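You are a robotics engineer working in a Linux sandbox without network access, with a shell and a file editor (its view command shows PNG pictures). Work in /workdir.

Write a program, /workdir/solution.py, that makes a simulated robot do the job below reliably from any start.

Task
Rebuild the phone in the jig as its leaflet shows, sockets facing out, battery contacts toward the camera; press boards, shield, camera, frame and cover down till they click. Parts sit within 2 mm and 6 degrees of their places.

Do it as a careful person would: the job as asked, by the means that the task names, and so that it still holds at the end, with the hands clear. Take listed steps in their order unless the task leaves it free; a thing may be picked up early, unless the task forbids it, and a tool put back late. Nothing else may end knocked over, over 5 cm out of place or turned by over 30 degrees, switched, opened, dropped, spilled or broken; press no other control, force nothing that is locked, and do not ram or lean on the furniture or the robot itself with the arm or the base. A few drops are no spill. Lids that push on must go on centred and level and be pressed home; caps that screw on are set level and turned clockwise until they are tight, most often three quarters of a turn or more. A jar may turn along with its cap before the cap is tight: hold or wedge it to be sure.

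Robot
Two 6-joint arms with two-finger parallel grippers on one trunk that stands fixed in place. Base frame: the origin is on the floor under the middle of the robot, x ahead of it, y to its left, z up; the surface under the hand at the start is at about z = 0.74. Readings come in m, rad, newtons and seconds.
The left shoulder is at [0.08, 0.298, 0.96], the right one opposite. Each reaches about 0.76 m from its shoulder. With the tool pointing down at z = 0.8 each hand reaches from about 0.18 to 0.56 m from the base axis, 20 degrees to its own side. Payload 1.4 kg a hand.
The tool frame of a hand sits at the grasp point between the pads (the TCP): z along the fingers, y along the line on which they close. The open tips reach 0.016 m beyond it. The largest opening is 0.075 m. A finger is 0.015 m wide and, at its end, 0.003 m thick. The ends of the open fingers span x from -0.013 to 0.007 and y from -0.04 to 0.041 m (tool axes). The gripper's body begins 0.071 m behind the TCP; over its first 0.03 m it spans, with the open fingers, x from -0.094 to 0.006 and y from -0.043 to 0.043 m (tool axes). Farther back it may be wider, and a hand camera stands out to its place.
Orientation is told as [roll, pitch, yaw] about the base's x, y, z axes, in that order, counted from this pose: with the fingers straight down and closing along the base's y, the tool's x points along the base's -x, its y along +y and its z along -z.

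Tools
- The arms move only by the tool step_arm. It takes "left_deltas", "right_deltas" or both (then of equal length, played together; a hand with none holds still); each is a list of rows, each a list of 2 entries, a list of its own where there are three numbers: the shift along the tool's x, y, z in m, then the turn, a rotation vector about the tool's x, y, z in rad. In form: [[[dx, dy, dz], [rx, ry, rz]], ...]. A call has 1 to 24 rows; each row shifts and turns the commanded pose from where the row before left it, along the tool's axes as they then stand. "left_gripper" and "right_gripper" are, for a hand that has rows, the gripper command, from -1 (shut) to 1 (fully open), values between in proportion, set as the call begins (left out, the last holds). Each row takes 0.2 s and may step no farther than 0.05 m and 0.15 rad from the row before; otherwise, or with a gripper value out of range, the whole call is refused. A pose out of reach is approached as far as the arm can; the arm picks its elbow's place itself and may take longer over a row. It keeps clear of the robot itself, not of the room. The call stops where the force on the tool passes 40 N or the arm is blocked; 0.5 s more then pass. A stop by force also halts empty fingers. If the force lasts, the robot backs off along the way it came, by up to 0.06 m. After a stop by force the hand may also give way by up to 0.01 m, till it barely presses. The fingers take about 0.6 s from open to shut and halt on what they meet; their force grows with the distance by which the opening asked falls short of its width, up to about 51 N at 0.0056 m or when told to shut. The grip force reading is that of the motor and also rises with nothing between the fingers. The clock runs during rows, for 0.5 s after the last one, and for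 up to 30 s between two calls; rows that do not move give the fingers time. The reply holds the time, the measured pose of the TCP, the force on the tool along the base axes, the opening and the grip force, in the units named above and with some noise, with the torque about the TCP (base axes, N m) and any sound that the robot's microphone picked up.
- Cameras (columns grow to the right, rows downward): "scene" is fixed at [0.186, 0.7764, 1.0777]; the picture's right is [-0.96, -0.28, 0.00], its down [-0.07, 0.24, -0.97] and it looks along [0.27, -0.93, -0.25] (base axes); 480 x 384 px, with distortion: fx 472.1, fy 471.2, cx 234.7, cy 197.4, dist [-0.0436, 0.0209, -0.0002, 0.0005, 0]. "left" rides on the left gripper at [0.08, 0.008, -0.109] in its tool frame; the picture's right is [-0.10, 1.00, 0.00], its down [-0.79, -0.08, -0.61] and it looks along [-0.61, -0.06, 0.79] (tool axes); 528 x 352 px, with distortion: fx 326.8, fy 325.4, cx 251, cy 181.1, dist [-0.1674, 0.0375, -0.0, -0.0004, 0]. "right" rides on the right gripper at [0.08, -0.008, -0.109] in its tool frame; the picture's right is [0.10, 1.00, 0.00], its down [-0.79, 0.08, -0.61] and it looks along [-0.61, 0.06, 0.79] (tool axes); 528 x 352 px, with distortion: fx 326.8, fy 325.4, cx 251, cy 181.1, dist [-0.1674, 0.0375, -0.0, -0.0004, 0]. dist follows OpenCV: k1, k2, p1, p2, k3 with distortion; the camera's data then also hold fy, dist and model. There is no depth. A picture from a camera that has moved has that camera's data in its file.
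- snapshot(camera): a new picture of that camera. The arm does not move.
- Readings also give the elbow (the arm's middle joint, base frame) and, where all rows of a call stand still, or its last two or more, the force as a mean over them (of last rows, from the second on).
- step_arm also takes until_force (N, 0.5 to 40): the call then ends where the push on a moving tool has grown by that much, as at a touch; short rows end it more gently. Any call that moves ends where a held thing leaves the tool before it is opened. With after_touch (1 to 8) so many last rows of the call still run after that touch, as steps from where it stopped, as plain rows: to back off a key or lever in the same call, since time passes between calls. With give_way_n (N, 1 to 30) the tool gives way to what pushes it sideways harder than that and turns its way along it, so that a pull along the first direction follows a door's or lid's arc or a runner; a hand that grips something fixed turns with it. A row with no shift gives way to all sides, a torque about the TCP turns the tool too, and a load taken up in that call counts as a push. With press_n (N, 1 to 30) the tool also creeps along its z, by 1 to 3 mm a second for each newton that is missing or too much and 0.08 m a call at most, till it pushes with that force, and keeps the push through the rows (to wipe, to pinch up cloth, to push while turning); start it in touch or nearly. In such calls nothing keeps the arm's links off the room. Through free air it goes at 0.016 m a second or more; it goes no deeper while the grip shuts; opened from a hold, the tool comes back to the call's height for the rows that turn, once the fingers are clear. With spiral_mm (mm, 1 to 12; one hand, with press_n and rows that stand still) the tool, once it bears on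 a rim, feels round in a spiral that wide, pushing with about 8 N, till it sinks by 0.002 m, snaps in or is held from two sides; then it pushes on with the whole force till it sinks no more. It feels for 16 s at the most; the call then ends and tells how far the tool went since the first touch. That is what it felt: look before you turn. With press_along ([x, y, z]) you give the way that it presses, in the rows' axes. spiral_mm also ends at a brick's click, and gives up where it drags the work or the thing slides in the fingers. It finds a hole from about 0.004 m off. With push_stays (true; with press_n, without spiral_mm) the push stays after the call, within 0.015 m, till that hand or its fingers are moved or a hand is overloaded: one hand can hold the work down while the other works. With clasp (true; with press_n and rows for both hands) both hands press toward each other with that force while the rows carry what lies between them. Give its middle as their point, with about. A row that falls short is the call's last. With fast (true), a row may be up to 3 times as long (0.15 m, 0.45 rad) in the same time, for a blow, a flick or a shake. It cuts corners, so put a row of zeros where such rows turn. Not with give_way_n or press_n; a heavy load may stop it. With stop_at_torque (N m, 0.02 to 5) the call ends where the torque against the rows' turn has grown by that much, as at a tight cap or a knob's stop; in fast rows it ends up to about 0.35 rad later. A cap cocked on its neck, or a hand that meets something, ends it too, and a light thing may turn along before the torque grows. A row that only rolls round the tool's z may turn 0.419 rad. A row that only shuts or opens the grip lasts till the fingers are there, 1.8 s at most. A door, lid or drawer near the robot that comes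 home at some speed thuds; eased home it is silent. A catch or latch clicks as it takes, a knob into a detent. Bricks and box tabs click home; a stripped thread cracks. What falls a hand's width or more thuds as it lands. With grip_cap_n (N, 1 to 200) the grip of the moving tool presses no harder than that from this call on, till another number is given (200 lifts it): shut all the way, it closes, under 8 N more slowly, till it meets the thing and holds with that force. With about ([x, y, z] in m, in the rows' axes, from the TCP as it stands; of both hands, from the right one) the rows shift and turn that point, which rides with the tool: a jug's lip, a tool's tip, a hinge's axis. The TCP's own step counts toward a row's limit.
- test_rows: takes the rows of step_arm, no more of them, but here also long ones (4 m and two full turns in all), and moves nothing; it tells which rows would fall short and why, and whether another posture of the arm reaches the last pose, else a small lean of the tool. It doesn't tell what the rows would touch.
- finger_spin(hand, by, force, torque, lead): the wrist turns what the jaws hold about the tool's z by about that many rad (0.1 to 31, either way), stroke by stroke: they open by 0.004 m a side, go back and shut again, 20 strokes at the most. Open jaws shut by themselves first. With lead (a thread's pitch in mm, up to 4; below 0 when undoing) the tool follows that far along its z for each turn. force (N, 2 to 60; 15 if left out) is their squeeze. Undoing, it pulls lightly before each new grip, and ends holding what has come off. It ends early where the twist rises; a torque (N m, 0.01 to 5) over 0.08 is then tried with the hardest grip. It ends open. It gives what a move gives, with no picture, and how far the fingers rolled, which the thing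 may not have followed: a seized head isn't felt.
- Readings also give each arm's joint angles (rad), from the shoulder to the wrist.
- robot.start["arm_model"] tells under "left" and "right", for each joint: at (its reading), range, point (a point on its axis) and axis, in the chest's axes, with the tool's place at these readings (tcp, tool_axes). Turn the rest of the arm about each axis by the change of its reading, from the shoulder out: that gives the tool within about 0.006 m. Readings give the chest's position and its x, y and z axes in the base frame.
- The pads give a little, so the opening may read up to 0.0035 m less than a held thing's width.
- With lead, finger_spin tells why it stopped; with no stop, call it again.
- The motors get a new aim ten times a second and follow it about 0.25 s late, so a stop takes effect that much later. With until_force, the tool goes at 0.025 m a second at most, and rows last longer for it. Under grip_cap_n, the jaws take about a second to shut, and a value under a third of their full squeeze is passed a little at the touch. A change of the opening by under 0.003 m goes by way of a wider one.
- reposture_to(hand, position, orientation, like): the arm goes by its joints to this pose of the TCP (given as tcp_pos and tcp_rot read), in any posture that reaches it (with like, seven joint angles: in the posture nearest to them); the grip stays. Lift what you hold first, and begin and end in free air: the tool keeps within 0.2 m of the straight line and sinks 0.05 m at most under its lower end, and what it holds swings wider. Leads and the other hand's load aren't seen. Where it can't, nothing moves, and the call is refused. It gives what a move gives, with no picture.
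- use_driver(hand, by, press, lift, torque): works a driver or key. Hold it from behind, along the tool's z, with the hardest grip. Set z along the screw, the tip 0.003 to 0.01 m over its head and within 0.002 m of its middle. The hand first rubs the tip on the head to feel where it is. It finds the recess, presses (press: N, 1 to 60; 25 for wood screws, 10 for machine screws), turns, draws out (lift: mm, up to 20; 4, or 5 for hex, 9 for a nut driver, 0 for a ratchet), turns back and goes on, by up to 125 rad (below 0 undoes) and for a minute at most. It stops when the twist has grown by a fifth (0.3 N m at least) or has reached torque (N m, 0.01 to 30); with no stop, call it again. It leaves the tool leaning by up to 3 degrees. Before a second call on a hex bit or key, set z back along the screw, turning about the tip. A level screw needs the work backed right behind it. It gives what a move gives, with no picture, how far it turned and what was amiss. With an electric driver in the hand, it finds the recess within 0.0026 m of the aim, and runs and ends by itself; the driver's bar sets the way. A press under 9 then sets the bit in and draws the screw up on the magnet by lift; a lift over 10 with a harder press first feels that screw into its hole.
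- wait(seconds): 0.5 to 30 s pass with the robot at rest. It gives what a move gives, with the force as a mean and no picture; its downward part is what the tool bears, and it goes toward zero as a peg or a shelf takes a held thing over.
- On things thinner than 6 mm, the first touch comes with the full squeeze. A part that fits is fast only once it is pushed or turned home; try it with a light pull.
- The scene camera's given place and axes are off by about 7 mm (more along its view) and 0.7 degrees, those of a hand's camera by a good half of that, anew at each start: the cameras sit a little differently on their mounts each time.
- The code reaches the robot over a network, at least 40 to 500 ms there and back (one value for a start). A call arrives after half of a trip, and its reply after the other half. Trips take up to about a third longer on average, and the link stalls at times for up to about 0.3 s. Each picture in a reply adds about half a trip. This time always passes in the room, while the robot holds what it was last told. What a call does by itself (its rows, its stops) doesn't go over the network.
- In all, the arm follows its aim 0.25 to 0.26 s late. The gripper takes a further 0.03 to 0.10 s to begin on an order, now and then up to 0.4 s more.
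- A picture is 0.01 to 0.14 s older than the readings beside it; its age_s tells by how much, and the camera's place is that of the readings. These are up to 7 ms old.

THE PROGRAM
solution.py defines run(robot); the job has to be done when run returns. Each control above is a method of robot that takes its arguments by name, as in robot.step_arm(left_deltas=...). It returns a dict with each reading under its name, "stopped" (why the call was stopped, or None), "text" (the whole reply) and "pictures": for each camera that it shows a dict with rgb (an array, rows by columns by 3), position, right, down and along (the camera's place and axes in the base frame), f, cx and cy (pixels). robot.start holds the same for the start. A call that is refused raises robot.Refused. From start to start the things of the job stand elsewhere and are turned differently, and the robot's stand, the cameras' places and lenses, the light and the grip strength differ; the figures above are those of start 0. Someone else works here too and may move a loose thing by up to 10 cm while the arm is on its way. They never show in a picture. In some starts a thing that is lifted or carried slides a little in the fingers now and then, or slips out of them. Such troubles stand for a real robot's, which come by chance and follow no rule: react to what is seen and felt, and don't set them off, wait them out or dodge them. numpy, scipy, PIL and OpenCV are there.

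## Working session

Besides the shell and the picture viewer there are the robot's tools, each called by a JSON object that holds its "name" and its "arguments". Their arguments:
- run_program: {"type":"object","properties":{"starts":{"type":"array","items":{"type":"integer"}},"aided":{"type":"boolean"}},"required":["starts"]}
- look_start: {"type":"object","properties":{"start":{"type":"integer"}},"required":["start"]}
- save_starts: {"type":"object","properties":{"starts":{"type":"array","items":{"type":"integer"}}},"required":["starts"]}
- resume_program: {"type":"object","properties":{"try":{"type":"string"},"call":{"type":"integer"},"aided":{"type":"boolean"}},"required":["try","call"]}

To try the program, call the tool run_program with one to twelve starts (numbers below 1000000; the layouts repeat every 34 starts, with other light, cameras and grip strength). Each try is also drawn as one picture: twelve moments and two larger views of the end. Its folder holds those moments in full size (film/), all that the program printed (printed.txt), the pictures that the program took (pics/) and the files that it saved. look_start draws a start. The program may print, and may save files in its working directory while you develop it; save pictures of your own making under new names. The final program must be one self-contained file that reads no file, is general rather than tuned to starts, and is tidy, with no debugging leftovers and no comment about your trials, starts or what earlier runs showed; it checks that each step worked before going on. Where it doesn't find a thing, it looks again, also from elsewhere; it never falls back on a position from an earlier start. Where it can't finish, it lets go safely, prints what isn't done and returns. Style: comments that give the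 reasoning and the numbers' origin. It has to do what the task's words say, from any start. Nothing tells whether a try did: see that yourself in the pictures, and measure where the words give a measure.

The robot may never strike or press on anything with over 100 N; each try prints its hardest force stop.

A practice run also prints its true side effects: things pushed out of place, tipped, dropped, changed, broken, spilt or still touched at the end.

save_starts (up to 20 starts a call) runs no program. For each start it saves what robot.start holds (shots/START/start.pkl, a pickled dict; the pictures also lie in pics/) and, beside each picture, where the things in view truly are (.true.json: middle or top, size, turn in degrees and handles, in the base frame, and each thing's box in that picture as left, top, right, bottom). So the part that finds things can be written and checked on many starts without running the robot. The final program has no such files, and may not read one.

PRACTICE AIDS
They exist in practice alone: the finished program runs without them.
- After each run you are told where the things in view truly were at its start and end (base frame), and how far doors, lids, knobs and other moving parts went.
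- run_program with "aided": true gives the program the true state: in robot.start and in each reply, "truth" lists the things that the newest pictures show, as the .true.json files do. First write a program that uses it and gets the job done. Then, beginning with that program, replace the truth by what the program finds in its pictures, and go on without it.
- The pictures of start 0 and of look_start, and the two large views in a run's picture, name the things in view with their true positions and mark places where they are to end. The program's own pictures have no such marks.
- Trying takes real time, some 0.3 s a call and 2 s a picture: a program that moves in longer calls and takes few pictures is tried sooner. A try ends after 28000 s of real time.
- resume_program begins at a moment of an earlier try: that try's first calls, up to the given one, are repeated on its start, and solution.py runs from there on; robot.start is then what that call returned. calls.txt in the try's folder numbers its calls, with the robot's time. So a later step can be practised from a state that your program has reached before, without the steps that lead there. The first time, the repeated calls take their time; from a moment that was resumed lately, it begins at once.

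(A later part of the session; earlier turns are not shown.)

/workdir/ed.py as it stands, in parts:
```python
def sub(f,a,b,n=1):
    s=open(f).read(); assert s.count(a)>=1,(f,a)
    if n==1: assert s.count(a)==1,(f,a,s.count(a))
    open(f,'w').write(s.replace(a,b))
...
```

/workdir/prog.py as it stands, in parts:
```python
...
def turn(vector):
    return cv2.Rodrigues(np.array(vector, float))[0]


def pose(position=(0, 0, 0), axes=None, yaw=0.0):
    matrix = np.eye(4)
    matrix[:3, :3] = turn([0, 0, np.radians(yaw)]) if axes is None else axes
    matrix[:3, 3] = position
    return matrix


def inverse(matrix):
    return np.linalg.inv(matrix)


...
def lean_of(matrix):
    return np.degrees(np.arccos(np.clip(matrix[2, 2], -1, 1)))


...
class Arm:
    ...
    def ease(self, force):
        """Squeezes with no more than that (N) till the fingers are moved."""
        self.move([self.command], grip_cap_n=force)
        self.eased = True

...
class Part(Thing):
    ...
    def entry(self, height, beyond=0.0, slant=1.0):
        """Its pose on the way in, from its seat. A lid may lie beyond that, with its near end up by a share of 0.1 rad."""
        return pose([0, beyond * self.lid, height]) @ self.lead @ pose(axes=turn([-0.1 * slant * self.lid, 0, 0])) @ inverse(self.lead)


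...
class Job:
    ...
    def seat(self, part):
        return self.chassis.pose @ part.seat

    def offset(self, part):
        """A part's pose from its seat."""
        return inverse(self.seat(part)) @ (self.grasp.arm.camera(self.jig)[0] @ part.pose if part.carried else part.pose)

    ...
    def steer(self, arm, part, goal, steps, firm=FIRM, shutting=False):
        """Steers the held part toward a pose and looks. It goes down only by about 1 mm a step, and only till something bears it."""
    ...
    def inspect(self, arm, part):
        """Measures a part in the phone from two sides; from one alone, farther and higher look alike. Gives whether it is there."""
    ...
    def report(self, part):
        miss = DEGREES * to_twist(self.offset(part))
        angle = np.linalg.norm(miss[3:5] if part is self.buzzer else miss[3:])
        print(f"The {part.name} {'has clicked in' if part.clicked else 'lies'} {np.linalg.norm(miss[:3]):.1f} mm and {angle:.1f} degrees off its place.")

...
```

```bash
cd /workdir; cat src/e_bench.py
```

```text
# ---------------------------------------------------------------------------------------------
# The bench: what stands where.

REACH = (250, 775, -525, 525)       # the stretch of the table in which the arms can work


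class Part(Thing):
    """A part of the phone, and how it is handled.

    home:   where it lies on its board
    seat:   where it belongs, on the chassis
    hold:   x and y of the middle of what the fingers take it by
    widths: its width there along x and along y; None where the fingers have no room
    tips:   the least and the most height of the fingertips over its underside
    rim:    the height, over its seat, of the wall that it goes into or over
    press:  where it is pressed till it clicks; None if it only lies in its pocket
    """

    def __init__(self, name, solids, home, seat, widths, tips, rim, hold=(0, 0), press=None):
        super().__init__(name, solids)
        self.home, self.seat, self.widths, self.tips = home, pose(seat), widths, tips
        self.rim, self.hold, self.press = rim, hold, press
        self.half = np.abs(self.corners[:, :2]).max(0)
        # A lid is hooked over the phone's far end and then shut, so it is steered by its far edge; the others by their middle.
        self.lid = self.half[1] > 50
        self.lead = pose([0, self.half[1] * self.lid, 0])
        self.alike = {"buzzer": 1, "camera": 90, "shield": 180, "speaker": 180}.get(name, 360)     # degrees after which it looks the same
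        self.site, self.clicked = None, False
        self.mistaken = []      # places where something else was taken for it

    def entry(self, height, beyond=0.0, slant=1.0):
        """Its pose on the way in, from its seat. A lid may lie beyond that, with its near end up by a share of 0.1 rad."""
        return pose([0, beyond * self.lid, height]) @ self.lead @ pose(axes=turn([-0.1 * slant * self.lid, 0, 0])) @ inverse(self.lead)


class Site:
    """The jig or a board, standing level on the mat, with the things that go with it."""

    def __init__(self, base, foot, layout):
        self.base, self.foot, self.layout = base, foot, layout
        self.parts = list(layout)
        self.fix = None

    @property
    def things(self):
        return [self.base] + self.parts

    def receive(self, part):
        part.site, part.carried = self, False
        self.parts.append(part)

    def give_up(self, part):
        part.site = None
        self.parts.remove(part)


def make_parts():
    """In the leaflet's order."""
    return [
        Part("logic board", logic_shape(), pose((-46, 39.5, 14.15)), (0.05, 8.8, 4.95), (15.8, 13.9), (0.3, 2.1), 0.3, (13, 14.85), (0, 14.85, 0.75)),
        Part("shield", shield_shape(), pose((34, 56, 12)), (-11, 23.6, 5.45), (20.3, 16.3), (0.1, 1.6), 1.9, press=(0, 0, 2.65)),
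        Part("camera", camera_shape(), pose((-8, -14, 13.95)), (0.05, 46.1, 3.2), (11.8, 11.8), (1.7, 3.3), 1.7, press=(0, 0, 7.1)),
        Part("buzzer", buzzer_shape(), pose((40, -14, 13.9)), (17.15, 46.7, 3.6), (10.7, 10.7), (0.8, 2.4), 1.3),
        Part("earphone socket", earphone_shape(), pose((-56, -14, 14)), (-17.55, 46.45, 3.1), (8.8, 13.8), (1.3, 3), 1.8),
        Part("port board", port_shape(), pose((-42, -60, 14.05)), (-10.45, -47.95, 3.5), (8.6, 12), (1, 2.5), 1.5, (0.5, 0), (0.5, 0, 3.95)),
        Part("speaker", speaker_shape(), pose((22, -60, 13.9)), (14.05, -48, 3.2), (16.8, 12.1), (1.3, 3), 1.9),
        Part("frame", frame_shape(), pose((-46, 27, 11.25)), (0.1, -0.1, 2.2), (59.1, None), (-1.2, 2), 2.6, (0, -28), (0, 14, 7.7)),
        Part("battery", battery_shape(), pose((0, -76, 13.85), yaw=90), (-4.4, -15.7, 3.5), (39.4, 45.6), (2.3, 3.9), 6.4),
        Part("cover", cover_shape(), pose((46, 25, 11.8)), (0.1, -0.1, 6.25), (58.8, None), (0.6, 2.6), 3.6, (0, -28), (0, 0, 4.85)),
    ]


class Bench:
    AT_REST = spread((0.7, 0.7, 0.05), (0.1, 0.1, 1.5))     # a part on its post, or the chassis in the jig
    WANDER = spread((0.15, 0.15, 0.01), (0.02, 0.02, 0.2))  # added for each picture, as their errors are alike
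    NUDGED = spread((4, 4, 0.5), (1, 1, 8))
    SLID = spread((0.2, 1, 2.5), (8, 0.5, 0.5))     # x is the line on which the fingers close
    WANDER_IN_HAND = spread(0.08, 0.05)

    def __init__(self, robot):
        self.sounds = []
        self.arms = [Arm(robot, side, self.sounds) for side in ("left", "right")]
        self.built = {}         # the parts in the phone, with their poses on the chassis
        self.parts = make_parts()
        self.chassis = Thing("chassis", chassis_shape())
        self.jig = Site(Thing("jig", jig_shape()), TABLE + 24, {self.chassis: np.eye(4)})
        self.boards = [Site(Thing("white board", white_board_shape()), TABLE, {part: part.home for part in self.parts[:7]}),
                       Site(Thing("grey board", grey_board_shape()), TABLE, {part: part.home for part in self.parts[7:]})]
        self.sites = [self.jig] + self.boards
        for site in self.sites:
            for thing in site.parts:
                thing.site = site

    def build_in(self, part):
        """A part that has clicked sits within 0.3 mm of its seat, which is closer than it can be measured."""
        self.jig.give_up(part)
        offset = to_twist(inverse(self.chassis.pose @ part.seat) @ part.pose)
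        self.built[part] = part.seat @ from_twist(offset * (0 if part.clicked else 0.7))
        self.rebuild()

    def single_out(self, part):
        part.pose = self.chassis.pose @ self.built.pop(part)
        self.jig.receive(part)
        self.rebuild()

    def rebuild(self):
        """What is in the phone moves with the chassis, so it is seen as one thing with it."""
        self.chassis.reshape(chassis_shape() + [solid.placed(at) for part, at in self.built.items() for solid in part.solids])

    def park(self, arm):
        side = 1 if arm.side == "left" else -1
        tool = pose([230, 340 * side, 1000], tool_axes(0, 0))
        if np.linalg.norm(arm.tool[:3, 3] - tool[:3, 3]) > 60:
            arm.travel(tool)

    def take_turn(self, arm):
        for other in self.arms:
            if other is not arm:
                self.park(other)

    def overlook(self, arm, point, distance=270, heading=0, least_tilt=0):
        """Takes the camera to where it has that point in the part of its picture that the fingers leave free."""
        self.take_turn(arm)
        ray = np.array([0, -0.25, 1]) / np.hypot(0.25, 1)
        for tilt in range(least_tilt, 46, 5):
            tool = pose(axes=tool_axes(heading, tilt))
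            camera = tool @ arm.mount
            sight = camera[:3, :3] @ ray
            tool[:3, 3] = point - camera[:3, 3] - sight * max(distance, (point[2] - camera[2, 3] - CRUISE) / sight[2])
            if arm.linkage.reaches(tool):
                arm.travel(tool, None if arm.held else 75)
                return True
        return False

    def seek(self, arm, site, picture):
        """Looks for a site all over a picture; gives the view that fits, or None."""
        camera = picture.pose
        hiding = [thing for thing in (arm.fingers, arm.held) if thing]
        known = site.fix is not None
        offsets = {thing: inverse(site.base.pose) @ thing.pose if known else site.layout[thing] for thing in site.parts}
        offsets[site.base] = np.eye(4)
        solids = [solid.placed(offsets[thing]) for thing in site.things for solid in thing.solids]

        def matches(limits, yaws, count):
            plan = Plan(picture, camera, [(thing, thing.pose) for thing in hiding], limits, TABLE + 12, 3.5)
            return plan.matches(solids, site.foot, yaws, 175, count=count)

        places = matches(REACH, range(0, 360, 10), 4)
        if known:
            places += matches(span(150, 150, *site.base.pose[:2, 3]), yaw_of(site.base.pose) + np.array([-8, 0, 8]), 1)
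        best = None
        for at in places:
            copies = [copy.copy(thing) for thing in site.things]
            for thing, twin in zip(site.things, copies):
                twin.pose, twin.spread = at @ offsets[thing], self.AT_REST * (thing is not site.base)
            # The match has fixed the direction to the site. Its distance and slant are as poor as the readings.
            ray, camera_spread = at[:3, 3] - camera[:3, 3], spread(4, (2.5, 2.5, 4))
            camera_spread[:3, :3] += 0.04 ** 2 * np.outer(ray, ray)
            view = best_view(picture, camera, at[:3, 3], camera_spread, copies, hiding, restarts=1)
            if best is None or view.merit > best.merit:
                best = view
        if best is None or best.merit < 100 or best.support(*best.traced) < 0.55:
            return None
        return best

    def sight(self, arm, site, picture):
        """Finds a site anew, and fixes its pose if it had none or has been moved."""
        view = self.seek(arm, site, picture)
        if view is None:
            return False
        seen_from = inverse(view.poses[0]) @ view.camera
        if site.fix is not None:
            camera, camera_spread = arm.camera(site, 1)
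            miss = twist_between(camera @ inverse(arm.mount), site.base.pose @ seen_from @ inverse(arm.mount))
            if miss @ np.linalg.solve(camera_spread + spread(2, 0.5), miss) > 30:
                site.fix = None
        if site.fix is None:
            site.fix, site.base.pose = object(), view.poses[0]
            believed = arm.camera(site, 1)[0] @ inverse(seen_from)
            site.base.pose = pose([*believed[:2, 3], site.foot], yaw=yaw_of(believed))
        for thing, twin, at in zip(site.parts, view.traced[1:], view.poses[1:]):
            thing.pose, thing.spread = site.base.pose @ inverse(view.poses[0]) @ at, self.AT_REST
        true_tool = site.base.pose @ seen_from @ inverse(arm.mount)
        arm.error.learn(arm.joints, site, twist_between(arm.tool, true_tool), spread(1.5, 0.4))
        return True

    def survey(self):
        """Sweeps the mat within reach, each arm its own half, till the jig and both boards are found."""
        left, right = self.arms
        for arm, x, y in [(left, 520, 150), (right, 540, -150), (left, 580, 0), (right, 520, -300), (left, 500, 300),
                          (right, 620, 30), (left, 420, 100), (right, 420, -100), (left, 650, 200), (right, 650, -200)]:
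            if all(site.fix for site in self.sites):
                return
            if self.overlook(arm, np.array([x, y, TABLE]), 360):
                picture = arm.picture()
                for site in self.sites:
                    if site.fix is None:
                        self.sight(arm, site, picture)
        missing = [site.base.name for site in self.sites if site.fix is None]
        if missing:
            raise Trouble("not found: " + ", ".join(missing))

    def acquaint(self, arm, site):
        """An arm that has not seen a site yet is off by too much for the edges alone."""
        if not any(sample["fix"] is site.fix for sample in arm.error.samples):
            self.resight(arm, site)

    def resight(self, arm, site):
        for distance, heading in ((290, 0), (380, 0), (320, 30), (320, -30)):
            if self.overlook(arm, site.base.pose[:3, 3], distance, heading) and self.sight(arm, site, arm.picture()):
                return
        raise Trouble(f"the {site.base.name} is not to be seen")

    @staticmethod
    def slide(arm, at_tips):
        """Carries a spread from the fingertips, with x across them and z upright, to the held part."""
        hand = inverse(arm.held.pose) @ arm.fingers.pose
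        carry = adjoint(pose(apply(hand, TIP), yaw=np.degrees(np.arctan2(hand[1, 1], hand[0, 1]))))
        return carry @ at_tips @ carry.T

    def look(self, arm, site):
        """Takes a picture and brings the camera's pose and those of the things in it up to date."""
        picture = arm.picture()
        carried = [thing for thing in (arm.fingers, arm.held) if thing]
        for thing in site.parts:
            thing.spread = thing.spread + self.WANDER
        for thing in carried:
            thing.spread = thing.spread + self.WANDER_IN_HAND
        camera, camera_spread = arm.camera(site, 1)
        unsure = np.trace(camera_spread[:3, :3]) > 3 ** 2
        view = best_view(picture, camera, arm.tool[:3, 3], 2 * camera_spread, site.things + carried, good=0.55, restarts=5 * unsure)
        for index, part in enumerate(view.traced):
            if isinstance(part, Part) and view.sought[index] > 10 and (part.carried or view.support(part) < 0.3):
                wider = part.spread + (self.slide(arm, self.SLID) if part.carried else self.NUDGED)
                second = view.anew(part, part.pose, wider, 2)
                # If the part has not moved, the wider spread alone gains up to about 2 and 0.04 for each point.
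                if second.merit > view.merit_of(part) + 2.5 + 0.05 * second.sought[0] and second.support(*second.traced) > 0.4:
                    guess = view.unknowns.copy()
                    part.spread, guess[1 + index] = wider, second.unknowns[1]
                    view = View(picture, camera, arm.tool[:3, 3], 2 * camera_spread, view.traced, guess=guess)
        # A right fit finds 0.35 to 0.8 of the edges, a wrong one up to 0.35. Less will do if it is close to what was expected.
        if view.support(*site.things) > (0.3 if np.sum(view.unknowns[0] ** 2) < 6 else 0.42):
            arm.error.learn(arm.joints, site, twist_between(arm.tool, view.camera @ inverse(arm.mount)), 0.5 * view.spread_of(),
                            arm.pushing)
            carried += site.parts
        for thing in carried:
            if view.support(thing) > 0.3:
                thing.pose, thing.spread = view.pose_of(thing), view.spread_of(thing)
        return view

    def weigh(self, part, views, guess, guess_spread):
        """Fits a part in the phone to several views, from a guess of its pose on the chassis. Gives merit, pose and spread."""
        merit = 0
        for view in views:
            chassis = view.pose_of(self.chassis)
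            fit = view.anew(part, chassis @ guess, guess_spread)
            merit, guess, guess_spread = merit + fit.merit, inverse(chassis) @ fit.poses[0], fit.spread_of(*fit.traced) + self.WANDER
        return merit, guess, guess_spread

    def nearest_site(self, point):
        return min(self.sites, key=lambda site: np.linalg.norm(site.base.pose[:2, 3] - point[:2]))

    def spot(self, arm, part, view, target):
        """Seeks a part round a point, lying on whatever is there. Gives the view that fits, or None."""
        picture, camera, last = view.picture, view.camera, part.pose
        others = [thing for site in self.sites for thing in site.things if thing is not part]
        placed = [(thing, inverse(camera) @ thing.pose) for thing in others]
        hiding = [(arm.fingers, arm.fingers.pose)] + [(thing, at) for thing, at in placed if isinstance(thing, Part)]
        plan = Plan(picture, camera, hiding, span(105, 105, *target[:2]), TABLE + 6 + part.height, max(0.7, part.half.max() / 16))
        # Metal may look darker than it is, which comes to the same as a brighter ground.
        grounds = MAT_COLOUR, (165, 165, 162), (250, 250, 245), (70, 72, 75)
        guesses = [board.base.pose @ part.home for board in self.boards if part in board.layout]
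        for at in (at for ground in grounds for at in plan.matches(part.solids, TABLE + 6, range(0, 360, 15), 70, ground, 5)):
            # It rests on the highest thing that lies behind it in the picture, or else on the mat.
            points = apply(inverse(camera) @ at, part.corners[::3] * [0.6, 0.6, 0] + [*(0.4 * np.array(part.hold)), 0])
            behind = apply(camera, points * (cast(points[:, :2] / points[:, 2:], placed)[0] / points[:, 2])[:, None])
            foot = max(TABLE, np.percentile(behind[:, 2], 85))
            ray = raised(at, part.height)[:3, 3] - camera[:3, 3]
            top = camera[:3, 3] + ray * (foot + part.height - camera[2, 3]) / ray[2]
            guesses += [pose([*top[:2], foot], yaw=yaw) for yaw in (yaw_of(at), yaw_of(last))]

        best, most = None, 2
        for at in guesses:
            # Of the turns that look alike, the one nearest to its last is the likeliest.
            twin = copy.copy(part)
            twin.pose = pose(at[:3, 3], yaw=yaw_of(at) + part.alike * np.round((yaw_of(last) - yaw_of(at)) / part.alike))
            twin.spread = spread((2, 2, 1.5), (4, 4, 8))
            fit = View(picture, camera, at[:3, 3], spread(0, 0), [twin], others + [arm.fingers])
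            apart = np.linalg.norm([at[:2, 3] - place[:2, 3] for place in [last] + part.mistaken], axis=1)
            score = fit.merit - apart[0] / 30 - 8 * np.sum(apart[1:] < 10)
            if fit.support(twin) > 0.4 and score > most:
                best, most = fit, score
        return best

    def search(self, part):
        """Looks for a part round the place where it was last, from ever farther around."""
        around = [(0, 0, 0), (0, 0, 30), (0, 0, -30), (-80, 0, 0), (0, 100, 0), (0, -100, 0), (80, 0, 0),
                  (-90, 130, 0), (-90, -130, 0), (70, 170, 0), (70, -170, 0), (-180, 0, 0), (0, 0, 15)]
        for x, y, heading in around:
            target = np.r_[part.pose[:2, 3] + [x, y], TABLE + 6]
            site = self.nearest_site(target)
            for arm in sorted(self.arms, key=lambda arm: np.linalg.norm(arm.linkage.points[0] - target)):
                self.acquaint(arm, site)
                if self.overlook(arm, target, 170 + part.half.max(), heading, 0 if x or y else 20):
                    fit = self.spot(arm, part, self.look(arm, site), target)
                    if fit is not None:
                        part.pose, part.spread = fit.poses[0], spread((1.5, 1.5, 1), (2, 2, 8))
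                        return self.nearest_site(part.pose[:3, 3]).receive(part)
                    break
        raise Trouble(f"the {part.name} is not to be found")
```

```bash
cd /workdir; sed -n 1,300p src/f_job.py
```

```text
# ---------------------------------------------------------------------------------------------
# The job.

class Grasp:
    """Which arm takes a part, and how: the hand's pose in the part's axes."""

    def __init__(self, arm, part, heading, tilt):
        self.arm, self.part, self.heading = arm, part, heading
        self.width = part.widths[heading // 90 % 2]
        self.hand = pose(axes=tool_axes(90 + heading, tilt))
        self.tip = np.r_[part.hold, np.mean(part.tips)]
        self.hand[:3, 3] = self.tip - self.hand[:3, :3] @ TIP


def levelled(at):
    return pose(at[:3, 3], yaw=yaw_of(at))


class Job:
    SQUEEZE = 3.0       # mm by which the opening asked falls short of a part's width: about 25 N
    IN_JIG = spread((0.9, 0.9, 0.15), (0.2, 0.15, 0.6))     # the phone has 1.3 mm of play there
    BEYOND = 3.5        # mm by which a lid starts beyond the phone, where the round corners leave it room sideways
    CAP, PULL = 9, -0.7
    FIRM = 3.5          # N upward at which something bears the hand; the joints' friction alone reads up to 2.5

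    def __init__(self, robot):
        self.bench = Bench(robot)
        self.jig, self.chassis = self.bench.jig, self.bench.chassis
        self.buzzer = next(part for part in self.bench.parts if part.name == "buzzer")
        self.grasp = None       # the last one taken
        self.unseen = 0         # in how many pictures running the held part has not been made out
        self.popped = 0         # how many parts have popped out and not clicked in again
        self.tampings = 3       # how often the buzzer may still be levelled

    # Places

    def seat(self, part):
        return self.chassis.pose @ part.seat

    def offset(self, part):
        """A part's pose from its seat."""
        return inverse(self.seat(part)) @ (self.grasp.arm.camera(self.jig)[0] @ part.pose if part.carried else part.pose)

    def miss(self, part, goal):
        """The twist (mm and degrees) that the part's lead lacks of a pose given from the seat."""
        return DEGREES * twist_between(self.offset(part) @ part.lead, goal @ part.lead)

    def tips_on(self, part):
        """Where the fingertips are on the held part."""
        return apply(inverse(part.pose) @ self.grasp.arm.fingers.pose, TIP)

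    # Taking a part

    def plan(self, part, goals, site, headings):
        """The best grasp that reaches a part where it lies and at those goals, or None.

        An upright hand sees best and a bent elbow moves most finely. Past a tilt of 50 degrees
        the hand's camera would come down on the table.
        """
        options = []
        for arm, heading in itertools.product(self.bench.arms, headings):
            for tilt in range(20, 51, 5) if part.widths[heading // 90 % 2] else []:
                grasp, elbow = Grasp(arm, part, heading, tilt), 1.0
                for at, where in [(levelled(part.pose), part.site)] + [(goal, site) for goal in goals]:
                    tool = arm.tool_for(at @ grasp.hand, where)
                    if not arm.linkage.reaches(tool):
                        break
                    elbow = min(elbow, arm.linkage.solve(tool)[0][2])
                else:
                    options.append((tilt + abs(heading) / 10 + 40 * (1 - elbow) + 150 * max(0, 0.78 - elbow), grasp))
        return min(options, key=lambda option: option[0])[1] if options else None

    def fetch(self, part):
        """Takes a part so that it can go into the phone; failing that, first lays it down better turned."""
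        seat = self.seat(part)
        headings = (0, -90, 90) if part.name == "battery" else (0,)
        goals = [seat, seat @ part.entry(0)]
        errand = [self.seat(self.buzzer)] if part.name == "earphone socket" else []
        grasp = self.plan(part, goals + errand, self.jig, headings) or self.plan(part, goals, self.jig, headings)
        if grasp:
            return self.pick(grasp)
        board, place = self.resting_place(part)
        for angle in sorted(range(-150, 151, 30), key=abs):
            goal = pose(place[:3, 3], yaw=yaw_of(seat) + angle)
            grasp = self.plan(part, [goal], board, (0, -90, 90, 180))
            if grasp:
                self.pick(grasp)
                return self.set_down(part, goal @ grasp.hand, board)
        raise Trouble(f"the {part.name} is out of reach")

    def resting_place(self, part):
        """A large part has its posts. A small one is safer on the free patch amid the white board."""
        board = next(board for board in self.bench.boards if part in board.layout)
        return board, board.base.pose @ (part.home if part.half.max() > 15 else pose((10, 20, 5.6)))

    def look_at(self, arm, part):
        """Looks at a part that is to be taken. If it is not where it was, it counts as lost."""
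        site, fix = part.site, part.site.fix
        for _ in range(2):
            view = self.bench.look(arm, site)
            if view.support(part) > 0.33 and view.support(*site.things) > 0.4:
                return
        if view.support(*site.things) <= 0.4:
            self.bench.resight(arm, site)
            if site.fix is not fix:
                raise Trouble(f"the {site.base.name} has been moved")
        site.give_up(part)
        part.mistaken.append(part.pose)
        raise Trouble(f"the {part.name} is not where it was")

    def pick(self, grasp):
        bench, arm, part, site = self.bench, grasp.arm, grasp.part, grasp.part.site
        self.grasp, self.unseen = grasp, 0
        bench.take_turn(arm)
        bench.acquaint(arm, site)
        # In the phone, and round the logic board's can, the fingers have only 2.5 mm a side.
        gap = grasp.width + (4 if site is self.jig and part.half.max() < 15 else 4.5 if part.hold[0] > 5 else 8)
        low, high = part.tips
        wide = grasp.width > 30
        window = np.array([1, 3 if wide else 1.1 if part.half.max() < 8 else 1.6, 0.35 * (high - low), 1.5, 0.6 if wide else 1.2, 1.5])

        def target(height):
            return arm.tool_for(raised(levelled(part.pose) @ grasp.hand, height), site)

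        def tips():
            return levelled(part.pose) @ pose(grasp.tip, yaw=grasp.heading)

        def tips_within(margin):
            return (np.abs(apply(inverse(tips()) @ arm.hand(site), TIP)) < window[:3] * margin).all()

        arm.travel(target(45), gap)
        self.look_at(arm, part)
        arm.shift(target(13))
        arm.creep(target(7), tips(), (1.5, 2, 2, 2, 2, 2))
        self.look_at(arm, part)
        for _ in range(8):
            arm.creep(target(0), tips(), window)
            self.look_at(arm, part)
            if not tips_within([1.6, 1.3, 1.3]):
                continue
            arm.grip(grasp.width - self.SQUEEZE)
            # Closing may slide the part; in the phone it may also right it.
            part.spread = spread((1, 1, 0.5), (4, 4, 3)) if site is self.jig else spread((1, 1, 0.12), (1, 1, 2))
            bench.look(arm, site)
            if self.holds() and tips_within([2, 2, 1.6]):
                break
            arm.grip(gap)
            part.spread = part.spread + spread((1, 1, 0.1), (1, 1, 2))
        else:
            raise Trouble(f"no good hold of the {part.name}")
        site.give_up(part)
        part.pose, part.carried, arm.held = inverse(arm.camera(site)[0]) @ part.pose, True, part
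        part.spread = part.spread + spread(0.15, 0.7)
        arm.lift(35)

    def holds(self):
        """The pads give by about 1 mm on a part; on nothing the jaws come to the opening asked."""
        return -0.7 * self.SQUEEZE < self.grasp.arm.gap - self.grasp.width < 1.5

    def let_go(self, part, site):
        """A loose part is first relieved of the push. One that has clicked would be prised out again by that."""
        arm = self.grasp.arm
        if arm.pushing and not self.clicked(part):
            arm.relax()
        part.pose, arm.held = arm.camera(site)[0] @ part.pose, None
        part.spread = spread((1, 1, 0.7), (4, 4, 3))
        site.receive(part)
        # The shield's finger has only 2.6 mm of room before the logic board's can.
        arm.grip(self.grasp.width + (2.6 if part.name == "shield" else 3.5 if part.half.max() < 15 else 6))
        arm.lift(35)

    def set_down(self, part, hand, board):
        """Lays the held part down, with the hand turned as in that pose."""
        arm, bench = self.grasp.arm, self.bench
        place = self.resting_place(part)[1]

        def target(height):
            at = hand @ inverse(arm.fingers.pose) @ part.pose
            lowest = min(apply(at, part.corners)[:, 2].min(), apply(hand, TIP)[2])
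            return arm.tool_for(pose([*(place[:2, 3] - at[:2, 3]), place[2, 3] - lowest + height]) @ hand, board)

        bench.acquaint(arm, board)
        arm.travel(target(45))
        bench.look(arm, board)
        arm.shift(target(13))
        for height in (6, 0.5):
            arm.creep(target(height), place, (1.5, 1.5, 1, 2, 2, 2))
            bench.look(arm, board)
        self.let_go(part, board)
        part.pose = pose([*part.pose[:2, 3], place[2, 3]], yaw=yaw_of(part.pose))
        part.spread = spread((2, 2, 0.1), (0.5, 0.5, 5))

    def lay_aside(self, part):
        """It is laid as it is to go into the phone, but a long part rather as its posts stand."""
        arm, (board, place) = self.grasp.arm, self.resting_place(part)
        hands = [at @ self.grasp.hand for at in (pose(place[:3, 3], yaw=yaw_of(self.seat(part))), place)]
        hands = [hand for hand in hands if arm.linkage.reaches(arm.tool_for(hand, board))] or hands[:1]
        self.set_down(part, hands[-1 if part.half.max() > 25 else 0], board)

    # Putting it in

    def jolt(self):
        """When touched, the phone may shift in the jig; it is never far from its middle."""
        if self.grasp.part.name == "frame":
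            return      # the little that the frame leaves in view of the chassis would only mislead
        chassis, base = self.chassis, self.jig.base.pose
        chassis.pose = base @ from_twist(0.85 * to_twist(inverse(base) @ chassis.pose))
        chassis.spread = 0.72 * chassis.spread + 0.28 * self.IN_JIG

    def look_in(self, arm):
        part = arm.held
        if arm.pushing:
            self.jolt()
        if arm.pushing and part:
            # What is pushed on may swivel between the pads.
            part.spread = part.spread + self.bench.slide(arm, spread(0, (1.5, 0, 0)))
        view = self.bench.look(arm, self.jig)
        if part and not self.holds():
            raise Trouble(f"the {part.name} has left the fingers")
        self.unseen = self.unseen + 1 if part and view.support(part) < 0.25 else 0

    def clicked(self, part):
        """Whether the part in work has snapped in. Which part a pop comes from is not to be heard, so pops are counted."""
        while self.bench.sounds:
            sound = self.bench.sounds.pop(0)
            if sound == "snap" and part.press and not part.clicked:
                part.clicked = True
            else:
                self.popped = max(0, self.popped + (sound == "pop") - (sound == "snap"))
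        return part.clicked

    @staticmethod
    def window(part):
        """How closely a part is steered: the pockets' bevelled rims take it in from about 0.6 mm off."""
        return np.r_[0.6, 0.9 if part.lid else 0.6, 1.5, 1.2, np.minimum(1.5, np.degrees(0.4 / part.half))]

    def hover(self, arm, part):
        """Brings the part to 3 mm over the rim. Gives False if it has slid too far in the fingers."""
        def target(height):
            hand = self.seat(part) @ part.entry(height, self.BEYOND) @ inverse(part.pose) @ arm.fingers.pose
            return arm.tool_for(hand, self.jig)

        def well_held():
            slid = DEGREES * to_twist(inverse(part.pose) @ arm.fingers.pose @ inverse(self.grasp.hand))
            return (self.tips_on(part)[2] > part.tips[0] - 1 and np.abs(slid[3:]).max() < 12 and self.unseen < 3
                    and lean_of(target(0) @ pose(axes=DOWN)) < 58 and arm.linkage.reaches(pose([-12, 0, 0]) @ target(0)))

        self.bench.acquaint(arm, self.jig)
        if not well_held():
            return False
        arm.travel(target(45))
        self.look_in(arm)
        if not well_held():
            return False
        arm.shift(target(part.rim + 14))
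        arm.creep(target(part.rim + 8), self.seat(part) @ part.lead, (1.5, 2, 2, 2, 2, 2))
        self.look_in(arm)
        window = self.window(part) * [1.3, 1.6, 1.3, 1, 1, 1]
        for _ in range(5):
            if not well_held():
                return False
            arm.creep(target(part.rim + 2.5), self.seat(part) @ part.lead, window)
            self.look_in(arm)
            if self.clicked(part) or (np.abs(self.miss(part, part.entry(part.rim + 2.5, self.BEYOND))) < 1.5 * window).all():
                return True
        raise Trouble(f"the {part.name} does not come to rest over its place")

    def steer(self, arm, part, goal, steps, firm=FIRM, shutting=False):
        """Steers the held part toward a pose and looks. It goes down only by about 1 mm a step, and only till something bears it."""
        arm.expect_touch()
        window = self.window(part) * [0.6, 0.6, 0.3, 0.7, 1, 1]
        lead = pose([*part.hold, 0]) if shutting else part.lead
        for _ in range(steps):
            miss, borne = DEGREES * twist_between(self.offset(part) @ lead, goal @ lead), arm.force[2]
            miss[3] *= not shutting
            # A reading below 0 tells that the joints' friction has to be turned round first, at about 0.3 N a mm.
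            miss[2] = np.clip(miss[2], 1.5 * min(borne, 0) - 1.3, 0)
            if borne > firm:
                miss[2:5] = [borne > firm + 2, 0, 0]
            if self.clicked(part) or (np.abs(miss) < window).all():
                break
            arm.step(miss, self.seat(part) @ lead, window)
        if not self.clicked(part):
            self.look_in(arm)

    def rub_in(self, arm, part):
        """Rubs the level part over the rim till it has sunk into its pocket, or as far as the fingers let it.

        The camera looks along y and judges that worst. So a part that stays on the rim is swept to and fro that way.
        """
        sunk = max(0.45, 0.4 * part.rim, 1.07 * part.rim - self.tips_on(part)[2] + 0.3)
        aims, swept = [1.3, -1.3, 2.6, -2.6, 0, 0], 0
        aim = stays = 0
        for turns in range(16):
            x, y, z = self.offset(part)[:3, 3]
            aside = max(abs(x), abs(y) - swept)
            if self.clicked(part) or z < sunk and aside < 0.6 + 0.3 * (part.rim - z) + 0.03 * turns:
                return
            if aside > 5:
```

```bash
cd /workdir; sed -n 300,600p src/f_job.py; cat devh.py mk.sh sh.sh
```

```text
            if aside > 5:
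                break
            arrived = max(abs(x), abs(y - aim)) < 0.8
            stays += arrived and arm.force[2] > self.FIRM
            if swept or stays > 2:
                if not aims:
                    return
                aim = aims.pop(0)
                swept = max(swept, abs(aim))
            depth = 1.5 if arrived or swept else 0.4
            self.steer(arm, part, pose([0, aim, min(z, part.rim) - depth]), 5, self.FIRM + 0.2 * min(turns, 8))
        raise Trouble(f"the {part.name} does not go in")

    def hook_on(self, arm, part):
        """Lowers a lid's far wall behind the phone and draws it back, so that the round corners centre it. Then shuts it."""
        self.steer(arm, part, part.entry(part.rim - 2, self.BEYOND), 14)
        for turns in range(7):
            x, y, z = -self.miss(part, np.eye(4))[:3]
            low = z < part.rim - 0.6
            if self.clicked(part) or y < 0.7 and abs(x) < 0.55 + 0.1 * turns and (low or turns > 2):
                break
            if y < -2.5 or abs(x) > 4 or turns == 6:
                raise Trouble(f"the {part.name} does not go on")
            # A wall that is not yet below the rim would pass over it, so it is only brought near.
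            self.steer(arm, part, part.entry(part.rim - 2, -1.6 if low else 0.8), 6, self.FIRM + 0.4 * turns)
        # The hand does not turn for this: with its far edge borne, the lid swivels between the pads.
        # A light grip lets it do so easily; a hard one would lever that edge down on the camera and pop it.
        arm.ease(self.CAP)
        for height in (4, 0.5, -1):
            self.steer(arm, part, pose([0, self.PULL, height]), 7, shutting=True)

    def push(self, arm, sideways, down):
        arm.bear(self.chassis.pose[:3, :3] @ [*sideways, -down])

    def tamp(self, arm, part, under):
        """Presses on another part with the level underside of the held one. Gives False if that has slid in the fingers."""
        seat, rim = part.seat, part.rim
        part.seat, part.rim = raised(under.seat, under.height), 0.7
        try:
            if not self.hover(arm, part):
                return False
            for _ in range(4):
                self.steer(arm, part, pose([0, 0, -1.5]), 5)
                if arm.force[2] > self.FIRM or self.offset(part)[2, 3] < 0:
                    break
            self.push(arm, (0, 0), 3)
            arm.lift(35)
            return True
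        finally:
            part.seat, part.rim = seat, rim

    def level_buzzer(self, arm, part):
        """The buzzer's ring is tapered, and holds it at whatever slant the opening fingers leave it: up to 8 degrees."""
        buzzer = self.buzzer
        while self.tampings:
            self.tampings -= 1
            if not self.tamp(arm, part, buzzer):
                return
            self.bench.single_out(buzzer)
            try:
                if self.inspect(arm, buzzer) and lean_of(self.offset(buzzer)) < 3:
                    self.tampings = 0
            finally:
                self.bench.build_in(buzzer)

    def insert(self, part):
        arm = self.grasp.arm
        if part.name == "earphone socket":
            self.level_buzzer(arm, part)
        if not self.hover(arm, part):
            return self.lay_aside(part)
        (self.hook_on if part.lid else self.rub_in)(arm, part)
        # It is pressed while the fingers still keep it from turning.
        for force in (1.5, 3, 5, 8):
            if part.press and not self.clicked(part):
                self.push(arm, (0, 0), force)
        self.let_go(part, self.jig)
        self.check(arm, part)

    # Checking and mending

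    def inspect(self, arm, part):
        """Measures a part in the phone from two sides; from one alone, farther and higher look alike. Gives whether it is there."""
        self.jolt()
        self.jolt()
        part.pose, part.spread = self.seat(part), spread((1, 1, 0.7), (4, 4, 3))
        point, views = self.seat(part)[:3, 3], []
        inward = -35 if arm.side == "left" else 35
        for distance, heading in ((150, 0), (150, inward), (200, inward / 2), (200, -inward / 2)):
            if len(views) < 2 and self.bench.overlook(arm, point, distance + part.half[1], heading):
                view = self.bench.look(arm, self.jig)
                views += [view] * int(view.support(self.jig.base, self.chassis) > 0.42 and view.support(part) > 0.3)
        if self.clicked(part) and not self.popped:
            return True
        if not views:
            return False

        # With one side on the rim a part's top is off by only 2 or 3 px, so each way of lying is tried by itself.
        seat = inverse(self.chassis.pose) @ self.seat(part)
        rocks = part.name == "buzzer"       # about its middle, by 0.115 rad, till its edge meets the floor
        merit, at, at_spread = self.bench.weigh(part, views, seat, spread((0.5, 0.5, 0.15), (1, 1, 2)))
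        fits = [(merit + (-2 if rocks else 3), at, at_spread)]
        if not rocks or np.linalg.norm(self.offset(part)[:3, 3]) > 1:
            fits.append(self.bench.weigh(part, views, inverse(self.chassis.pose) @ part.pose, spread(0.3, 1)))
        for angle in np.radians(range(0, 360, 45)):
            way = np.array([np.cos(angle), np.sin(angle), 0])
            slope = 0.115 if rocks else part.rim / (2 * np.hypot(*(way[:2] * part.half)))
            guess = seat @ pose((way + [0, 0, part.rim / 2]) * (not rocks), turn(slope * np.cross(way, [0, 0, 1])))
            fits.append(self.bench.weigh(part, views, guess, spread((0.4, 0.4, 0.2), 0.7) if rocks else spread((0.7, 0.7, 0.2), (2, 2, 5))))
        _, at, part.spread = max(fits, key=lambda fit: fit[0])
        part.pose = self.chassis.pose @ at
        return True

    def check(self, arm, part):
        if not self.inspect(arm, part):
            self.jig.give_up(part)
            raise Trouble(f"the {part.name} is not in its place")

    def within(self, part, shift, height):
        """The task allows 2 mm and 6 degrees; a quarter of that is left for the error of measuring."""
        miss = DEGREES * to_twist(self.offset(part))
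        lean = min(4, np.degrees(1.2 / part.half.max()) + 0.5) * height
        turned = abs(miss[5])
        if part.name == "buzzer":       # it is round, and is levelled afterwards
            lean, turned = 9 * height, 0
        return np.hypot(*miss[:2]) < shift + part.lid and miss[2] < height and np.hypot(*miss[3:5]) < lean and turned < 4.5 * height

    def touch(self, part, aside=(0, 0)):
        """Sets the shut fingertips on a part in the phone. Gives the arm."""
        at = self.chassis.pose @ self.bench.built[part] if part in self.bench.built else part.pose
        point = apply(at, part.press or (*aside, part.height))
        for tilt, arm in itertools.product(range(20, 51, 5), self.bench.arms):
            hand = pose(axes=tool_axes(90 + yaw_of(self.chassis.pose), tilt))
            hand[:3, 3] = point - hand[:3, :3] @ TIP
            if arm.linkage.reaches(pose([15, 0, 0]) @ arm.tool_for(hand, self.jig)):
                break
        else:
            raise Trouble(f"the {part.name} is out of reach")
        self.bench.take_turn(arm)
        self.bench.acquaint(arm, self.jig)
        arm.travel(arm.tool_for(raised(hand, 45), self.jig), 0)
        self.look_in(arm)
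        arm.shift(arm.tool_for(raised(hand, 13), self.jig))
        for height, window in ((6, 1.5), (2.5, 1), (0.6, 1)):
            arm.creep(arm.tool_for(raised(hand, height), self.jig), pose(point), (window, window, window, 3, 3, 3))
            if height > 1:
                self.look_in(arm)
        return arm

    def nudge(self, part):
        """Rubs a part toward its seat with the fingertips, and presses it down; a loose one on its higher side."""
        away = self.offset(part)
        arm = self.touch(part, 0.45 * part.half * away[2, :2] / max(np.linalg.norm(away[2, :2]), 0.05))
        way = -(away[:2, 3] - part.height * away[:2, 2])
        way /= max(np.linalg.norm(way), 0.5)
        steps = [(0, 2.5), (1.5, 2.5), (2.5, 3), (3, 3.5), (0, 4.5)] + [(0, force) for force in (6, 9, 13) if part.press]
        for sideways, force in steps:
            if not self.clicked(part):
                self.push(arm, sideways * way, force)
        arm.lift(35)
        self.check(arm, part)

    def refasten(self, part):
        """After a pop, presses the parts that can be reached, its neighbours first, till as many have clicked again."""
        fastened = [other for other in self.bench.built if other.press]
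        lids = [other for other in fastened if other.lid]
        if lids:
            fastened = [other for other in fastened if other.seat[2, 3] + other.height > lids[-1].seat[2, 3] + lids[-1].height - 0.1]
        for other in sorted(fastened, key=lambda other: (other is part, np.linalg.norm(other.seat[:2, 3] - part.seat[:2, 3]))):
            if self.popped:
                print(f"Something has popped; pressing the {other.name} again.")
                arm, before = self.touch(other), self.popped
                for force in (3, 5, 8, 11):
                    if self.popped == before:
                        self.push(arm, (0, 0), force)
                        self.clicked(other)
                arm.lift(35)

    def recover(self, part):
        """Gets the hands clear after a step has failed. A part that has left the fingers counts as lost."""
        for arm in self.bench.arms:
            if arm.held and not self.holds():
                part.pose, part.carried, arm.held = arm.camera(self.jig)[0] @ part.pose, False, None
            if arm.held and self.clicked(part):
                self.let_go(part, self.jig)
            elif arm.tool[2, 3] < CRUISE - 20:
                arm.lift(35)

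    def done(self, part):
        """A part clicks only in its place, so a click counts for more than a measurement."""
        if part.press:
            return self.clicked(part) and self.within(part, 3, 2.5)
        return self.within(part, 1.5, 1)

    def report(self, part):
        miss = DEGREES * to_twist(self.offset(part))
        angle = np.linalg.norm(miss[3:5] if part is self.buzzer else miss[3:])
        print(f"The {part.name} {'has clicked in' if part.clicked else 'lies'} {np.linalg.norm(miss[:3]):.1f} mm and {angle:.1f} degrees off its place.")

    def install(self, part):
        """Works on a part till it is seen in its place, and has clicked if it is to."""
        nudged = failed = False
        for _ in range(24):
            try:
                if failed:
                    failed = False
                    self.recover(part)
                elif part in self.bench.built:
                    return self.refasten(part)
                elif part.carried:
                    nudged = False
                    self.insert(part)
                elif part.site is None:
                    self.bench.search(part)
                elif part.site is not self.jig:
                    self.fetch(part)
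                elif self.done(part):
                    if part.name == "frame":
                        self.chassis.pose = levelled(part.pose) @ inverse(part.seat)
                    self.report(part)
                    self.bench.build_in(part)
                elif part.clicked and self.popped:
                    part.clicked, self.popped = False, self.popped - 1
                elif self.within(part, 3, 3.5) and not part.clicked and not nudged:
                    nudged = True
                    self.nudge(part)
                else:
                    self.fetch(part)
            except Trouble as trouble:
                print(trouble)
                failed = True
        raise Trouble(f"the {part.name} does not get into its place")

    def withdraw(self):
        """Lays down what is still held, and takes both hands away."""
        for arm in self.bench.arms:
            try:
                if arm.held:
                    self.lay_aside(arm.held)
                self.bench.park(arm)
            except Trouble as trouble:
                print(trouble)


def run(robot):
    job = Job(robot)
    try:
        job.bench.survey()
        for part in job.bench.parts:
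            job.install(part)
    except Trouble as trouble:
        print(trouble)
    job.withdraw()
    missing = [part.name for part in job.bench.parts if part not in job.bench.built]
    if missing:
        print("Not in the phone: " + ", ".join(missing))
    if job.popped:
        print("A part has popped and has not clicked in again.")
    if not missing and not job.popped:
        print("The phone is rebuilt.")
"""development harness"""
import sys,time,pickle,os,traceback; sys.path.insert(0,'/workdir')
os.environ['OMP_NUM_THREADS']='1'
import numpy as np, cv2
import prog as S
from prog import *
np.set_printoptions(precision=2,suppress=True,linewidth=200)
MAXFAIL=4
SKIP=('stopped in','t:','left_','right_','chest','left joints','right joints')
NAMES={'logic board':'teal logic board','shield':'silver shield cover','camera':'square camera module','buzzer':'round gold buzzer motor','earphone socket':'blue earphone socket','speaker':'black ringer speaker','port board':'green port board','frame':'white middle frame','battery':'slim black battery','cover':'red back cover'}
def tr(R,part):
    t=R.truth.get(NAMES[part.name]); c=R.truth.get('stripped grey chassis')
    if t and c:
        d=1000*(np.array(t['centre'])-c['centre']); print(f"   TRUTH[{t['n']}]",part.name,'xy',np.round([-d[1]-part.seat[0,3],d[0]-part.seat[1,3]],1),'yaw',t['yaw']-c['yaw'],'tilt',t['tilt'],t['foot_top_z'],'chassis',c['centre'],c['yaw'])
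class Rob:
    def __init__(s,robot,start=None,n=0): s.robot=robot; s.start=start or robot.start; s.Refused=robot.Refused; s.n=n; s.truth={}; s.t=0; s.t0=time.time()
    def __getstate__(s): return {}
    def __getattr__(s,name):
        if name.startswith('__'): raise AttributeError(name)
        def f(**kw):
            r=getattr(s.robot,name)(**kw); s.n+=1; s.t=r.get('t',s.t)
            for t in r.get('truth',[]) or []: s.truth[t['name']]=dict(t,n=s.n)
            if name=='snapshot':
                if 'heard' in r.get('text',''): print(f'   [{s.n}] snapshot',re.findall('heard.*',r['text']))
            else:
                ex=[l[:110] for l in r['text'].split('\n') if l.strip() and not l.startswith(SKIP)]
                if ex or r.get('stopped'): print(f'   [{s.n}] t={s.t}',r.get("stopped") or '',ex)
            return r
        return f
def gam(im,g=0.65): return (255*(np.clip(im,0,255)/255)**g).astype(np.uint8)[...,::-1].copy()
def zoom(view,centre=None,half=(70,50),scale=4,mode='pd'):
    P=view.picture
    if centre is None:
        f=[at for t,at in view.placed if t.name=='fingers'][0]; centre=apply(f,TIP+[0,0,3])
    elif isinstance(centre,str): centre=[at for t,at in view.placed if t.name.startswith(centre)][0][:3,3]
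    c=P.project(np.array(centre,float)); hx,hy=half
    X,Y=np.meshgrid(np.arange(hx,-hx,-1/scale),np.arange(hy,-hy,-1/scale)); uv=np.stack([X,Y],-1)+c
    im=gam(P.sample(uv)); out=[]
    if 'p' in mode: out.append(im.copy())
    if 'd' in mode:
        E=Edges(P,view.placed,len(view.traced),3); d=im.copy()
        w,pl=agreement(E.place,E.worth,np.zeros(len(E.place)),1.0) if len(E.place) else ([],[])
        for u,ww,wt in zip(E.uv,w,E.weight):
            a=(np.array(half)-(u-c))*scale
            cv2.circle(d,tuple((a*16).astype(int)),18,(0,255,0) if ww>0.2*wt else (0,0,255),-1,cv2.LINE_AA,4)
        out.append(d)
    if 'r' in mode: out.append(gam(cv2.GaussianBlur(cast(uv/P.f,view.placed)[1][...,:3].astype(np.float32),(0,0),0.5*scale)))
    return np.hstack(out)
def tw(T): return (to_twist(T)*DEGREES).round(1)
def instrument(R):
    os.makedirs('z',exist_ok=True)
    look0=S.Bench.look; sight0=S.Bench.sight; cr0=S.Arm.creep
    def look(self,arm,site,*a,**k):
        cam,sp=arm.camera(site,1); t0=time.process_time(); v=look0(self,arm,site,*a,**k); t0=time.process_time()-t0
        d=twist_between(cam@inverse(arm.mount),v.camera@inverse(arm.mount))*DEGREES
        print(f' look[{R.n}] {arm.side[0]} {t0:.1f}s q{v.support(*[t for t in v.traced if not t.carried]):.2f} d',d.round(1),' '.join(f'{t.name[:3]}{v.support(t):.2f}' for t,n in zip(v.traced,v.sought) if n>3))
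        w=copy.copy(v); w.picture=copy.copy(v.picture); w.picture.rgb=v.picture.rgb.astype(np.uint8)
        pickle.dump(w,open(f'z/{R.n:03d}.pkl','wb'))
        return v
    def sight(self,arm,site,*a,**k):
        ok=sight0(self,arm,site,*a,**k); print(f' sight[{R.n}]',arm.side,site.base.name,ok,(site.base.pose[:3,3].round(),round(float(yaw_of(site.base.pose)),1)) if ok else ''); return ok
    def creep(self,tool,frame,*a,**k):
        tr=[]; mv=self.move
        m=lambda: -to_twist(inverse(frame)@tool@inverse(self.tool)@frame)
        tr.append(m())
        def move(*aa,**kk): mv(*aa,**kk); tr.append(m())
        self.move=move
        try: cr0(self,tool,frame,*a,**k)
        finally: del self.move
        print(f'  creep[{R.n}]',' '.join('(%.1f %.1f %.1f)'%tuple(x[:3]) for x in tr),'rot',(57.3*m()[3:]).round(1))
    S.Arm.creep=creep; S.Bench.look=look; S.Bench.sight=sight
    steer0=Job.steer
    def steer(J,arm,p,goal,*a,**k):
        tr=[]; mv=arm.move
        m=lambda: '(%.1f %.1f %.1f|%.1f %.1f %.1f)'%(*(-J.miss(p,np.eye(4))[:3]),*(arm.force@J.chassis.pose[:3,:3]))
        tr.append(m())
        def move(*aa,**kk): mv(*aa,**kk); tr.append(m())
        arm.move=move
        try: steer0(J,arm,p,goal,*a,**k)
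        finally:
            del arm.move
            print(f'  steer[{R.n}]',' '.join(tr))
    Job.steer=steer
    weigh0=Bench.weigh
    def weigh(b,p,*a):
        r=weigh0(b,p,*a); print('  weigh %.1f'%r[0],tw(inverse(p.seat)@r[1])); return r
    Bench.weigh=weigh
    def wrap(name,after=None,before=None,cls=Job):
        f=getattr(cls,name)
        def g(self,*a,**k):
            if before: before(self,*a,**k)
            r=f(self,*a,**k)
            if after: after(self,*a,**k)
            return r
        setattr(cls,name,g)
    def st(tag):
        def f(J,arm,*a):
            p=arm.held
            ex=f'{np.round(a[0],1)} {a[1]}' if tag=='.push' else ''
            if p: print(f'{tag}[{R.n}]',ex,'edge',(-J.miss(p,np.eye(4))).round(1),'F',arm.force,'tips',J.tips_on(p).round(1),round(arm.gap,1))
            elif tag=='.push': print(f'.push[{R.n}]',ex,arm.force)
        return f
    wrap('look_in',st('.look')); wrap('push',st('.push')); wrap('hover',st('hover')); wrap('rub_in',st('rubbed')); wrap('hook_on',st('hooked'))
    wrap('pick',lambda J,g: print(f'picked[{R.n}] tip',(J.tips_on(g.part)-[*g.tip[:2],0]).round(1),'rot',tw(inverse(g.part.pose)@g.arm.fingers.pose@inverse(g.hand))[3:],round(g.arm.gap,1)),
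         lambda J,g: print(f'pick[{R.n}]',g.part.name,g.arm.side,g.heading,round(180-lean_of(g.hand))))
    wrap('inspect',lambda J,arm,p: (print(f'INSPECT[{R.n}]',p.name,tw(J.offset(p)),'sd',(np.sqrt(np.diag(p.spread))*DEGREES).round(1),J.clicked(p),J.popped),tr(R,p),tr(R,J.bench.parts[3]) if p.name!='buzzer' and J.bench.parts[3] in J.bench.built else 0))
    wrap('tamp',lambda J,arm,p,u: print(f'TAMPED[{R.n}]'),lambda J,arm,p,u: (print(f'TAMP[{R.n}]'),tr(R,u)))
    wrap('insert',None,lambda J,p: checkpoint(R,J,f'{R.n}'))
    wrap('install',None,lambda J,p: (print('=====',p.name),checkpoint(R,J,f'{R.n}')))
    fails=[0]
    def cnt(J,p):
        fails[0]+=1
        if fails[0]>MAXFAIL: raise RuntimeError('too many recoveries')
    wrap('recover',None,cnt)
    wrap('recover',None,lambda J,p: (print(f'RECOVER[{R.n}]',J.grasp and J.grasp.arm.gap),tr(R,p)))
    wrap('nudge',None,lambda J,p: print(f'NUDGE[{R.n}]'))
    wrap('touch',None,lambda J,p,*a: print(f'TOUCH[{R.n}]',p.name))
    wrap('set_down',None,lambda J,*a: print(f'SETDOWN[{R.n}]'))
    wrap('search',lambda b,p,*a: (print(f'FOUND[{R.n}]',tw(p.pose)),tr(R,p)),lambda b,p,*a: print(f'SEARCH[{R.n}]'),Bench)
def loadview(f):
    v=pickle.load(open(f,'rb')); v.picture.rgb=v.picture.rgb.astype(np.float32); return v
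def checkpoint(R,obj,tag):
    pickle.dump((R.n,R.start,obj),open(f'ck_{tag}.pkl','wb')); print(f'.ck {tag} t={R.t} real={time.time()-R.t0:.0f}')
def restore(robot,f):
    n,start,J=pickle.load(open(f,'rb')); R=Rob(robot,start,n)
    for a in J.bench.arms: a.robot=R; a.__dict__.setdefault('eased',False)
    J.__dict__.setdefault('unseen',0)
    for p,q in zip(J.bench.parts,make_parts()):
        p.__dict__.setdefault('alike',q.alike); p.__dict__.setdefault('mistaken',[]); p.seat,p.rim=q.seat,q.rim
    return R,J
def main(robot,ck=None,which=range(10)):
    if ck: R,J=restore(robot,ck); instrument(R)
    else: R=Rob(robot); instrument(R); J=Job(R)
    try:
        if not ck: J.bench.survey()
        for i in which:
            if J.bench.parts[i] not in J.bench.built: J.install(J.bench.parts[i])
        if len(which)==10: J.withdraw()
    except Exception: traceback.print_exc(file=sys.stdout)
    print(f'END calls {R.n} real {time.time()-R.t0:.0f}'); print('\n'*3000)
#!/bin/sh
cd /workdir; ./build.sh; python3 -c "import devh" && printf "import sys; sys.path.insert(0,'/workdir')\nimport devh\ndef run(robot): devh.main(robot,$1)\n" > solution.py; date
#!/bin/sh
grep -v '^$\|^ look\|^  creep\|^  steer\|^  weigh\|^\.\|^ sight' /workdir/runs/$1*/printed.txt -h | cut -c1-170
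```

```bash
cd /workdir; cat ed.py; python3 - <<'EOF'
from ed import *
sub(F,"""    CAP, PULL = 9, -0.7
""","")
sub(F,"""        # A light grip lets it do so easily; a hard one would lever that edge down on the camera and pop it.
        arm.ease(self.CAP)
        for height in (4, 0.5, -1):
            self.steer(arm, part, pose([0, self.PULL, height]), 7, shutting=True)
""","""        # A third of the grip lets it do so easily; the full one would lever that edge down on the camera and pop it.
        arm.ease(9)
        for height in (4, 0.5, -1):
            self.steer(arm, part, pose([0, -0.7, height]), 7, shutting=True)       # drawn back a little, to keep the far wall in touch
""")
sub(F,"""                if self.inspect(arm, buzzer) and lean_of(self.offset(buzzer)) < 3:
                    self.tampings = 0
""","""                if self.inspect(arm, buzzer):
                    self.report(buzzer)
                    if lean_of(self.offset(buzzer)) < 3:
                        self.tampings = 0
""")
sub(B if False else E,"""    def entry(self, height, beyond=0.0, slant=1.0):
        \"\"\"Its pose on the way in, from its seat. A lid may lie beyond that, with its near end up by a share of 0.1 rad.\"\"\"
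        return pose([0, beyond * self.lid, height]) @ self.lead @ pose(axes=turn([-0.1 * slant * self.lid, 0, 0])) @ inverse(self.lead)
""","""    def entry(self, height, beyond=0.0):
        \"\"\"Its pose on the way in, from its seat. A lid may lie beyond that, and has its near end up by 0.1 rad.\"\"\"
        return pose([0, beyond * self.lid, height]) @ self.lead @ pose(axes=turn([-0.1 * self.lid, 0, 0])) @ inverse(self.lead)
""")
EOF
./mk.sh ""
```

```text
def sub(f,a,b,n=1):
    s=open(f).read(); assert s.count(a)>=1,(f,a)
    if n==1: assert s.count(a)==1,(f,a,s.count(a))
    open(f,'w').write(s.replace(a,b))
A='src/a_geometry.py';B='src/b_shapes.py'; C='src/c_vision.py'; D='src/d_arm.py'; E='src/e_bench.py'; F='src/f_job.py'
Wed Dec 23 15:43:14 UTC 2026
```

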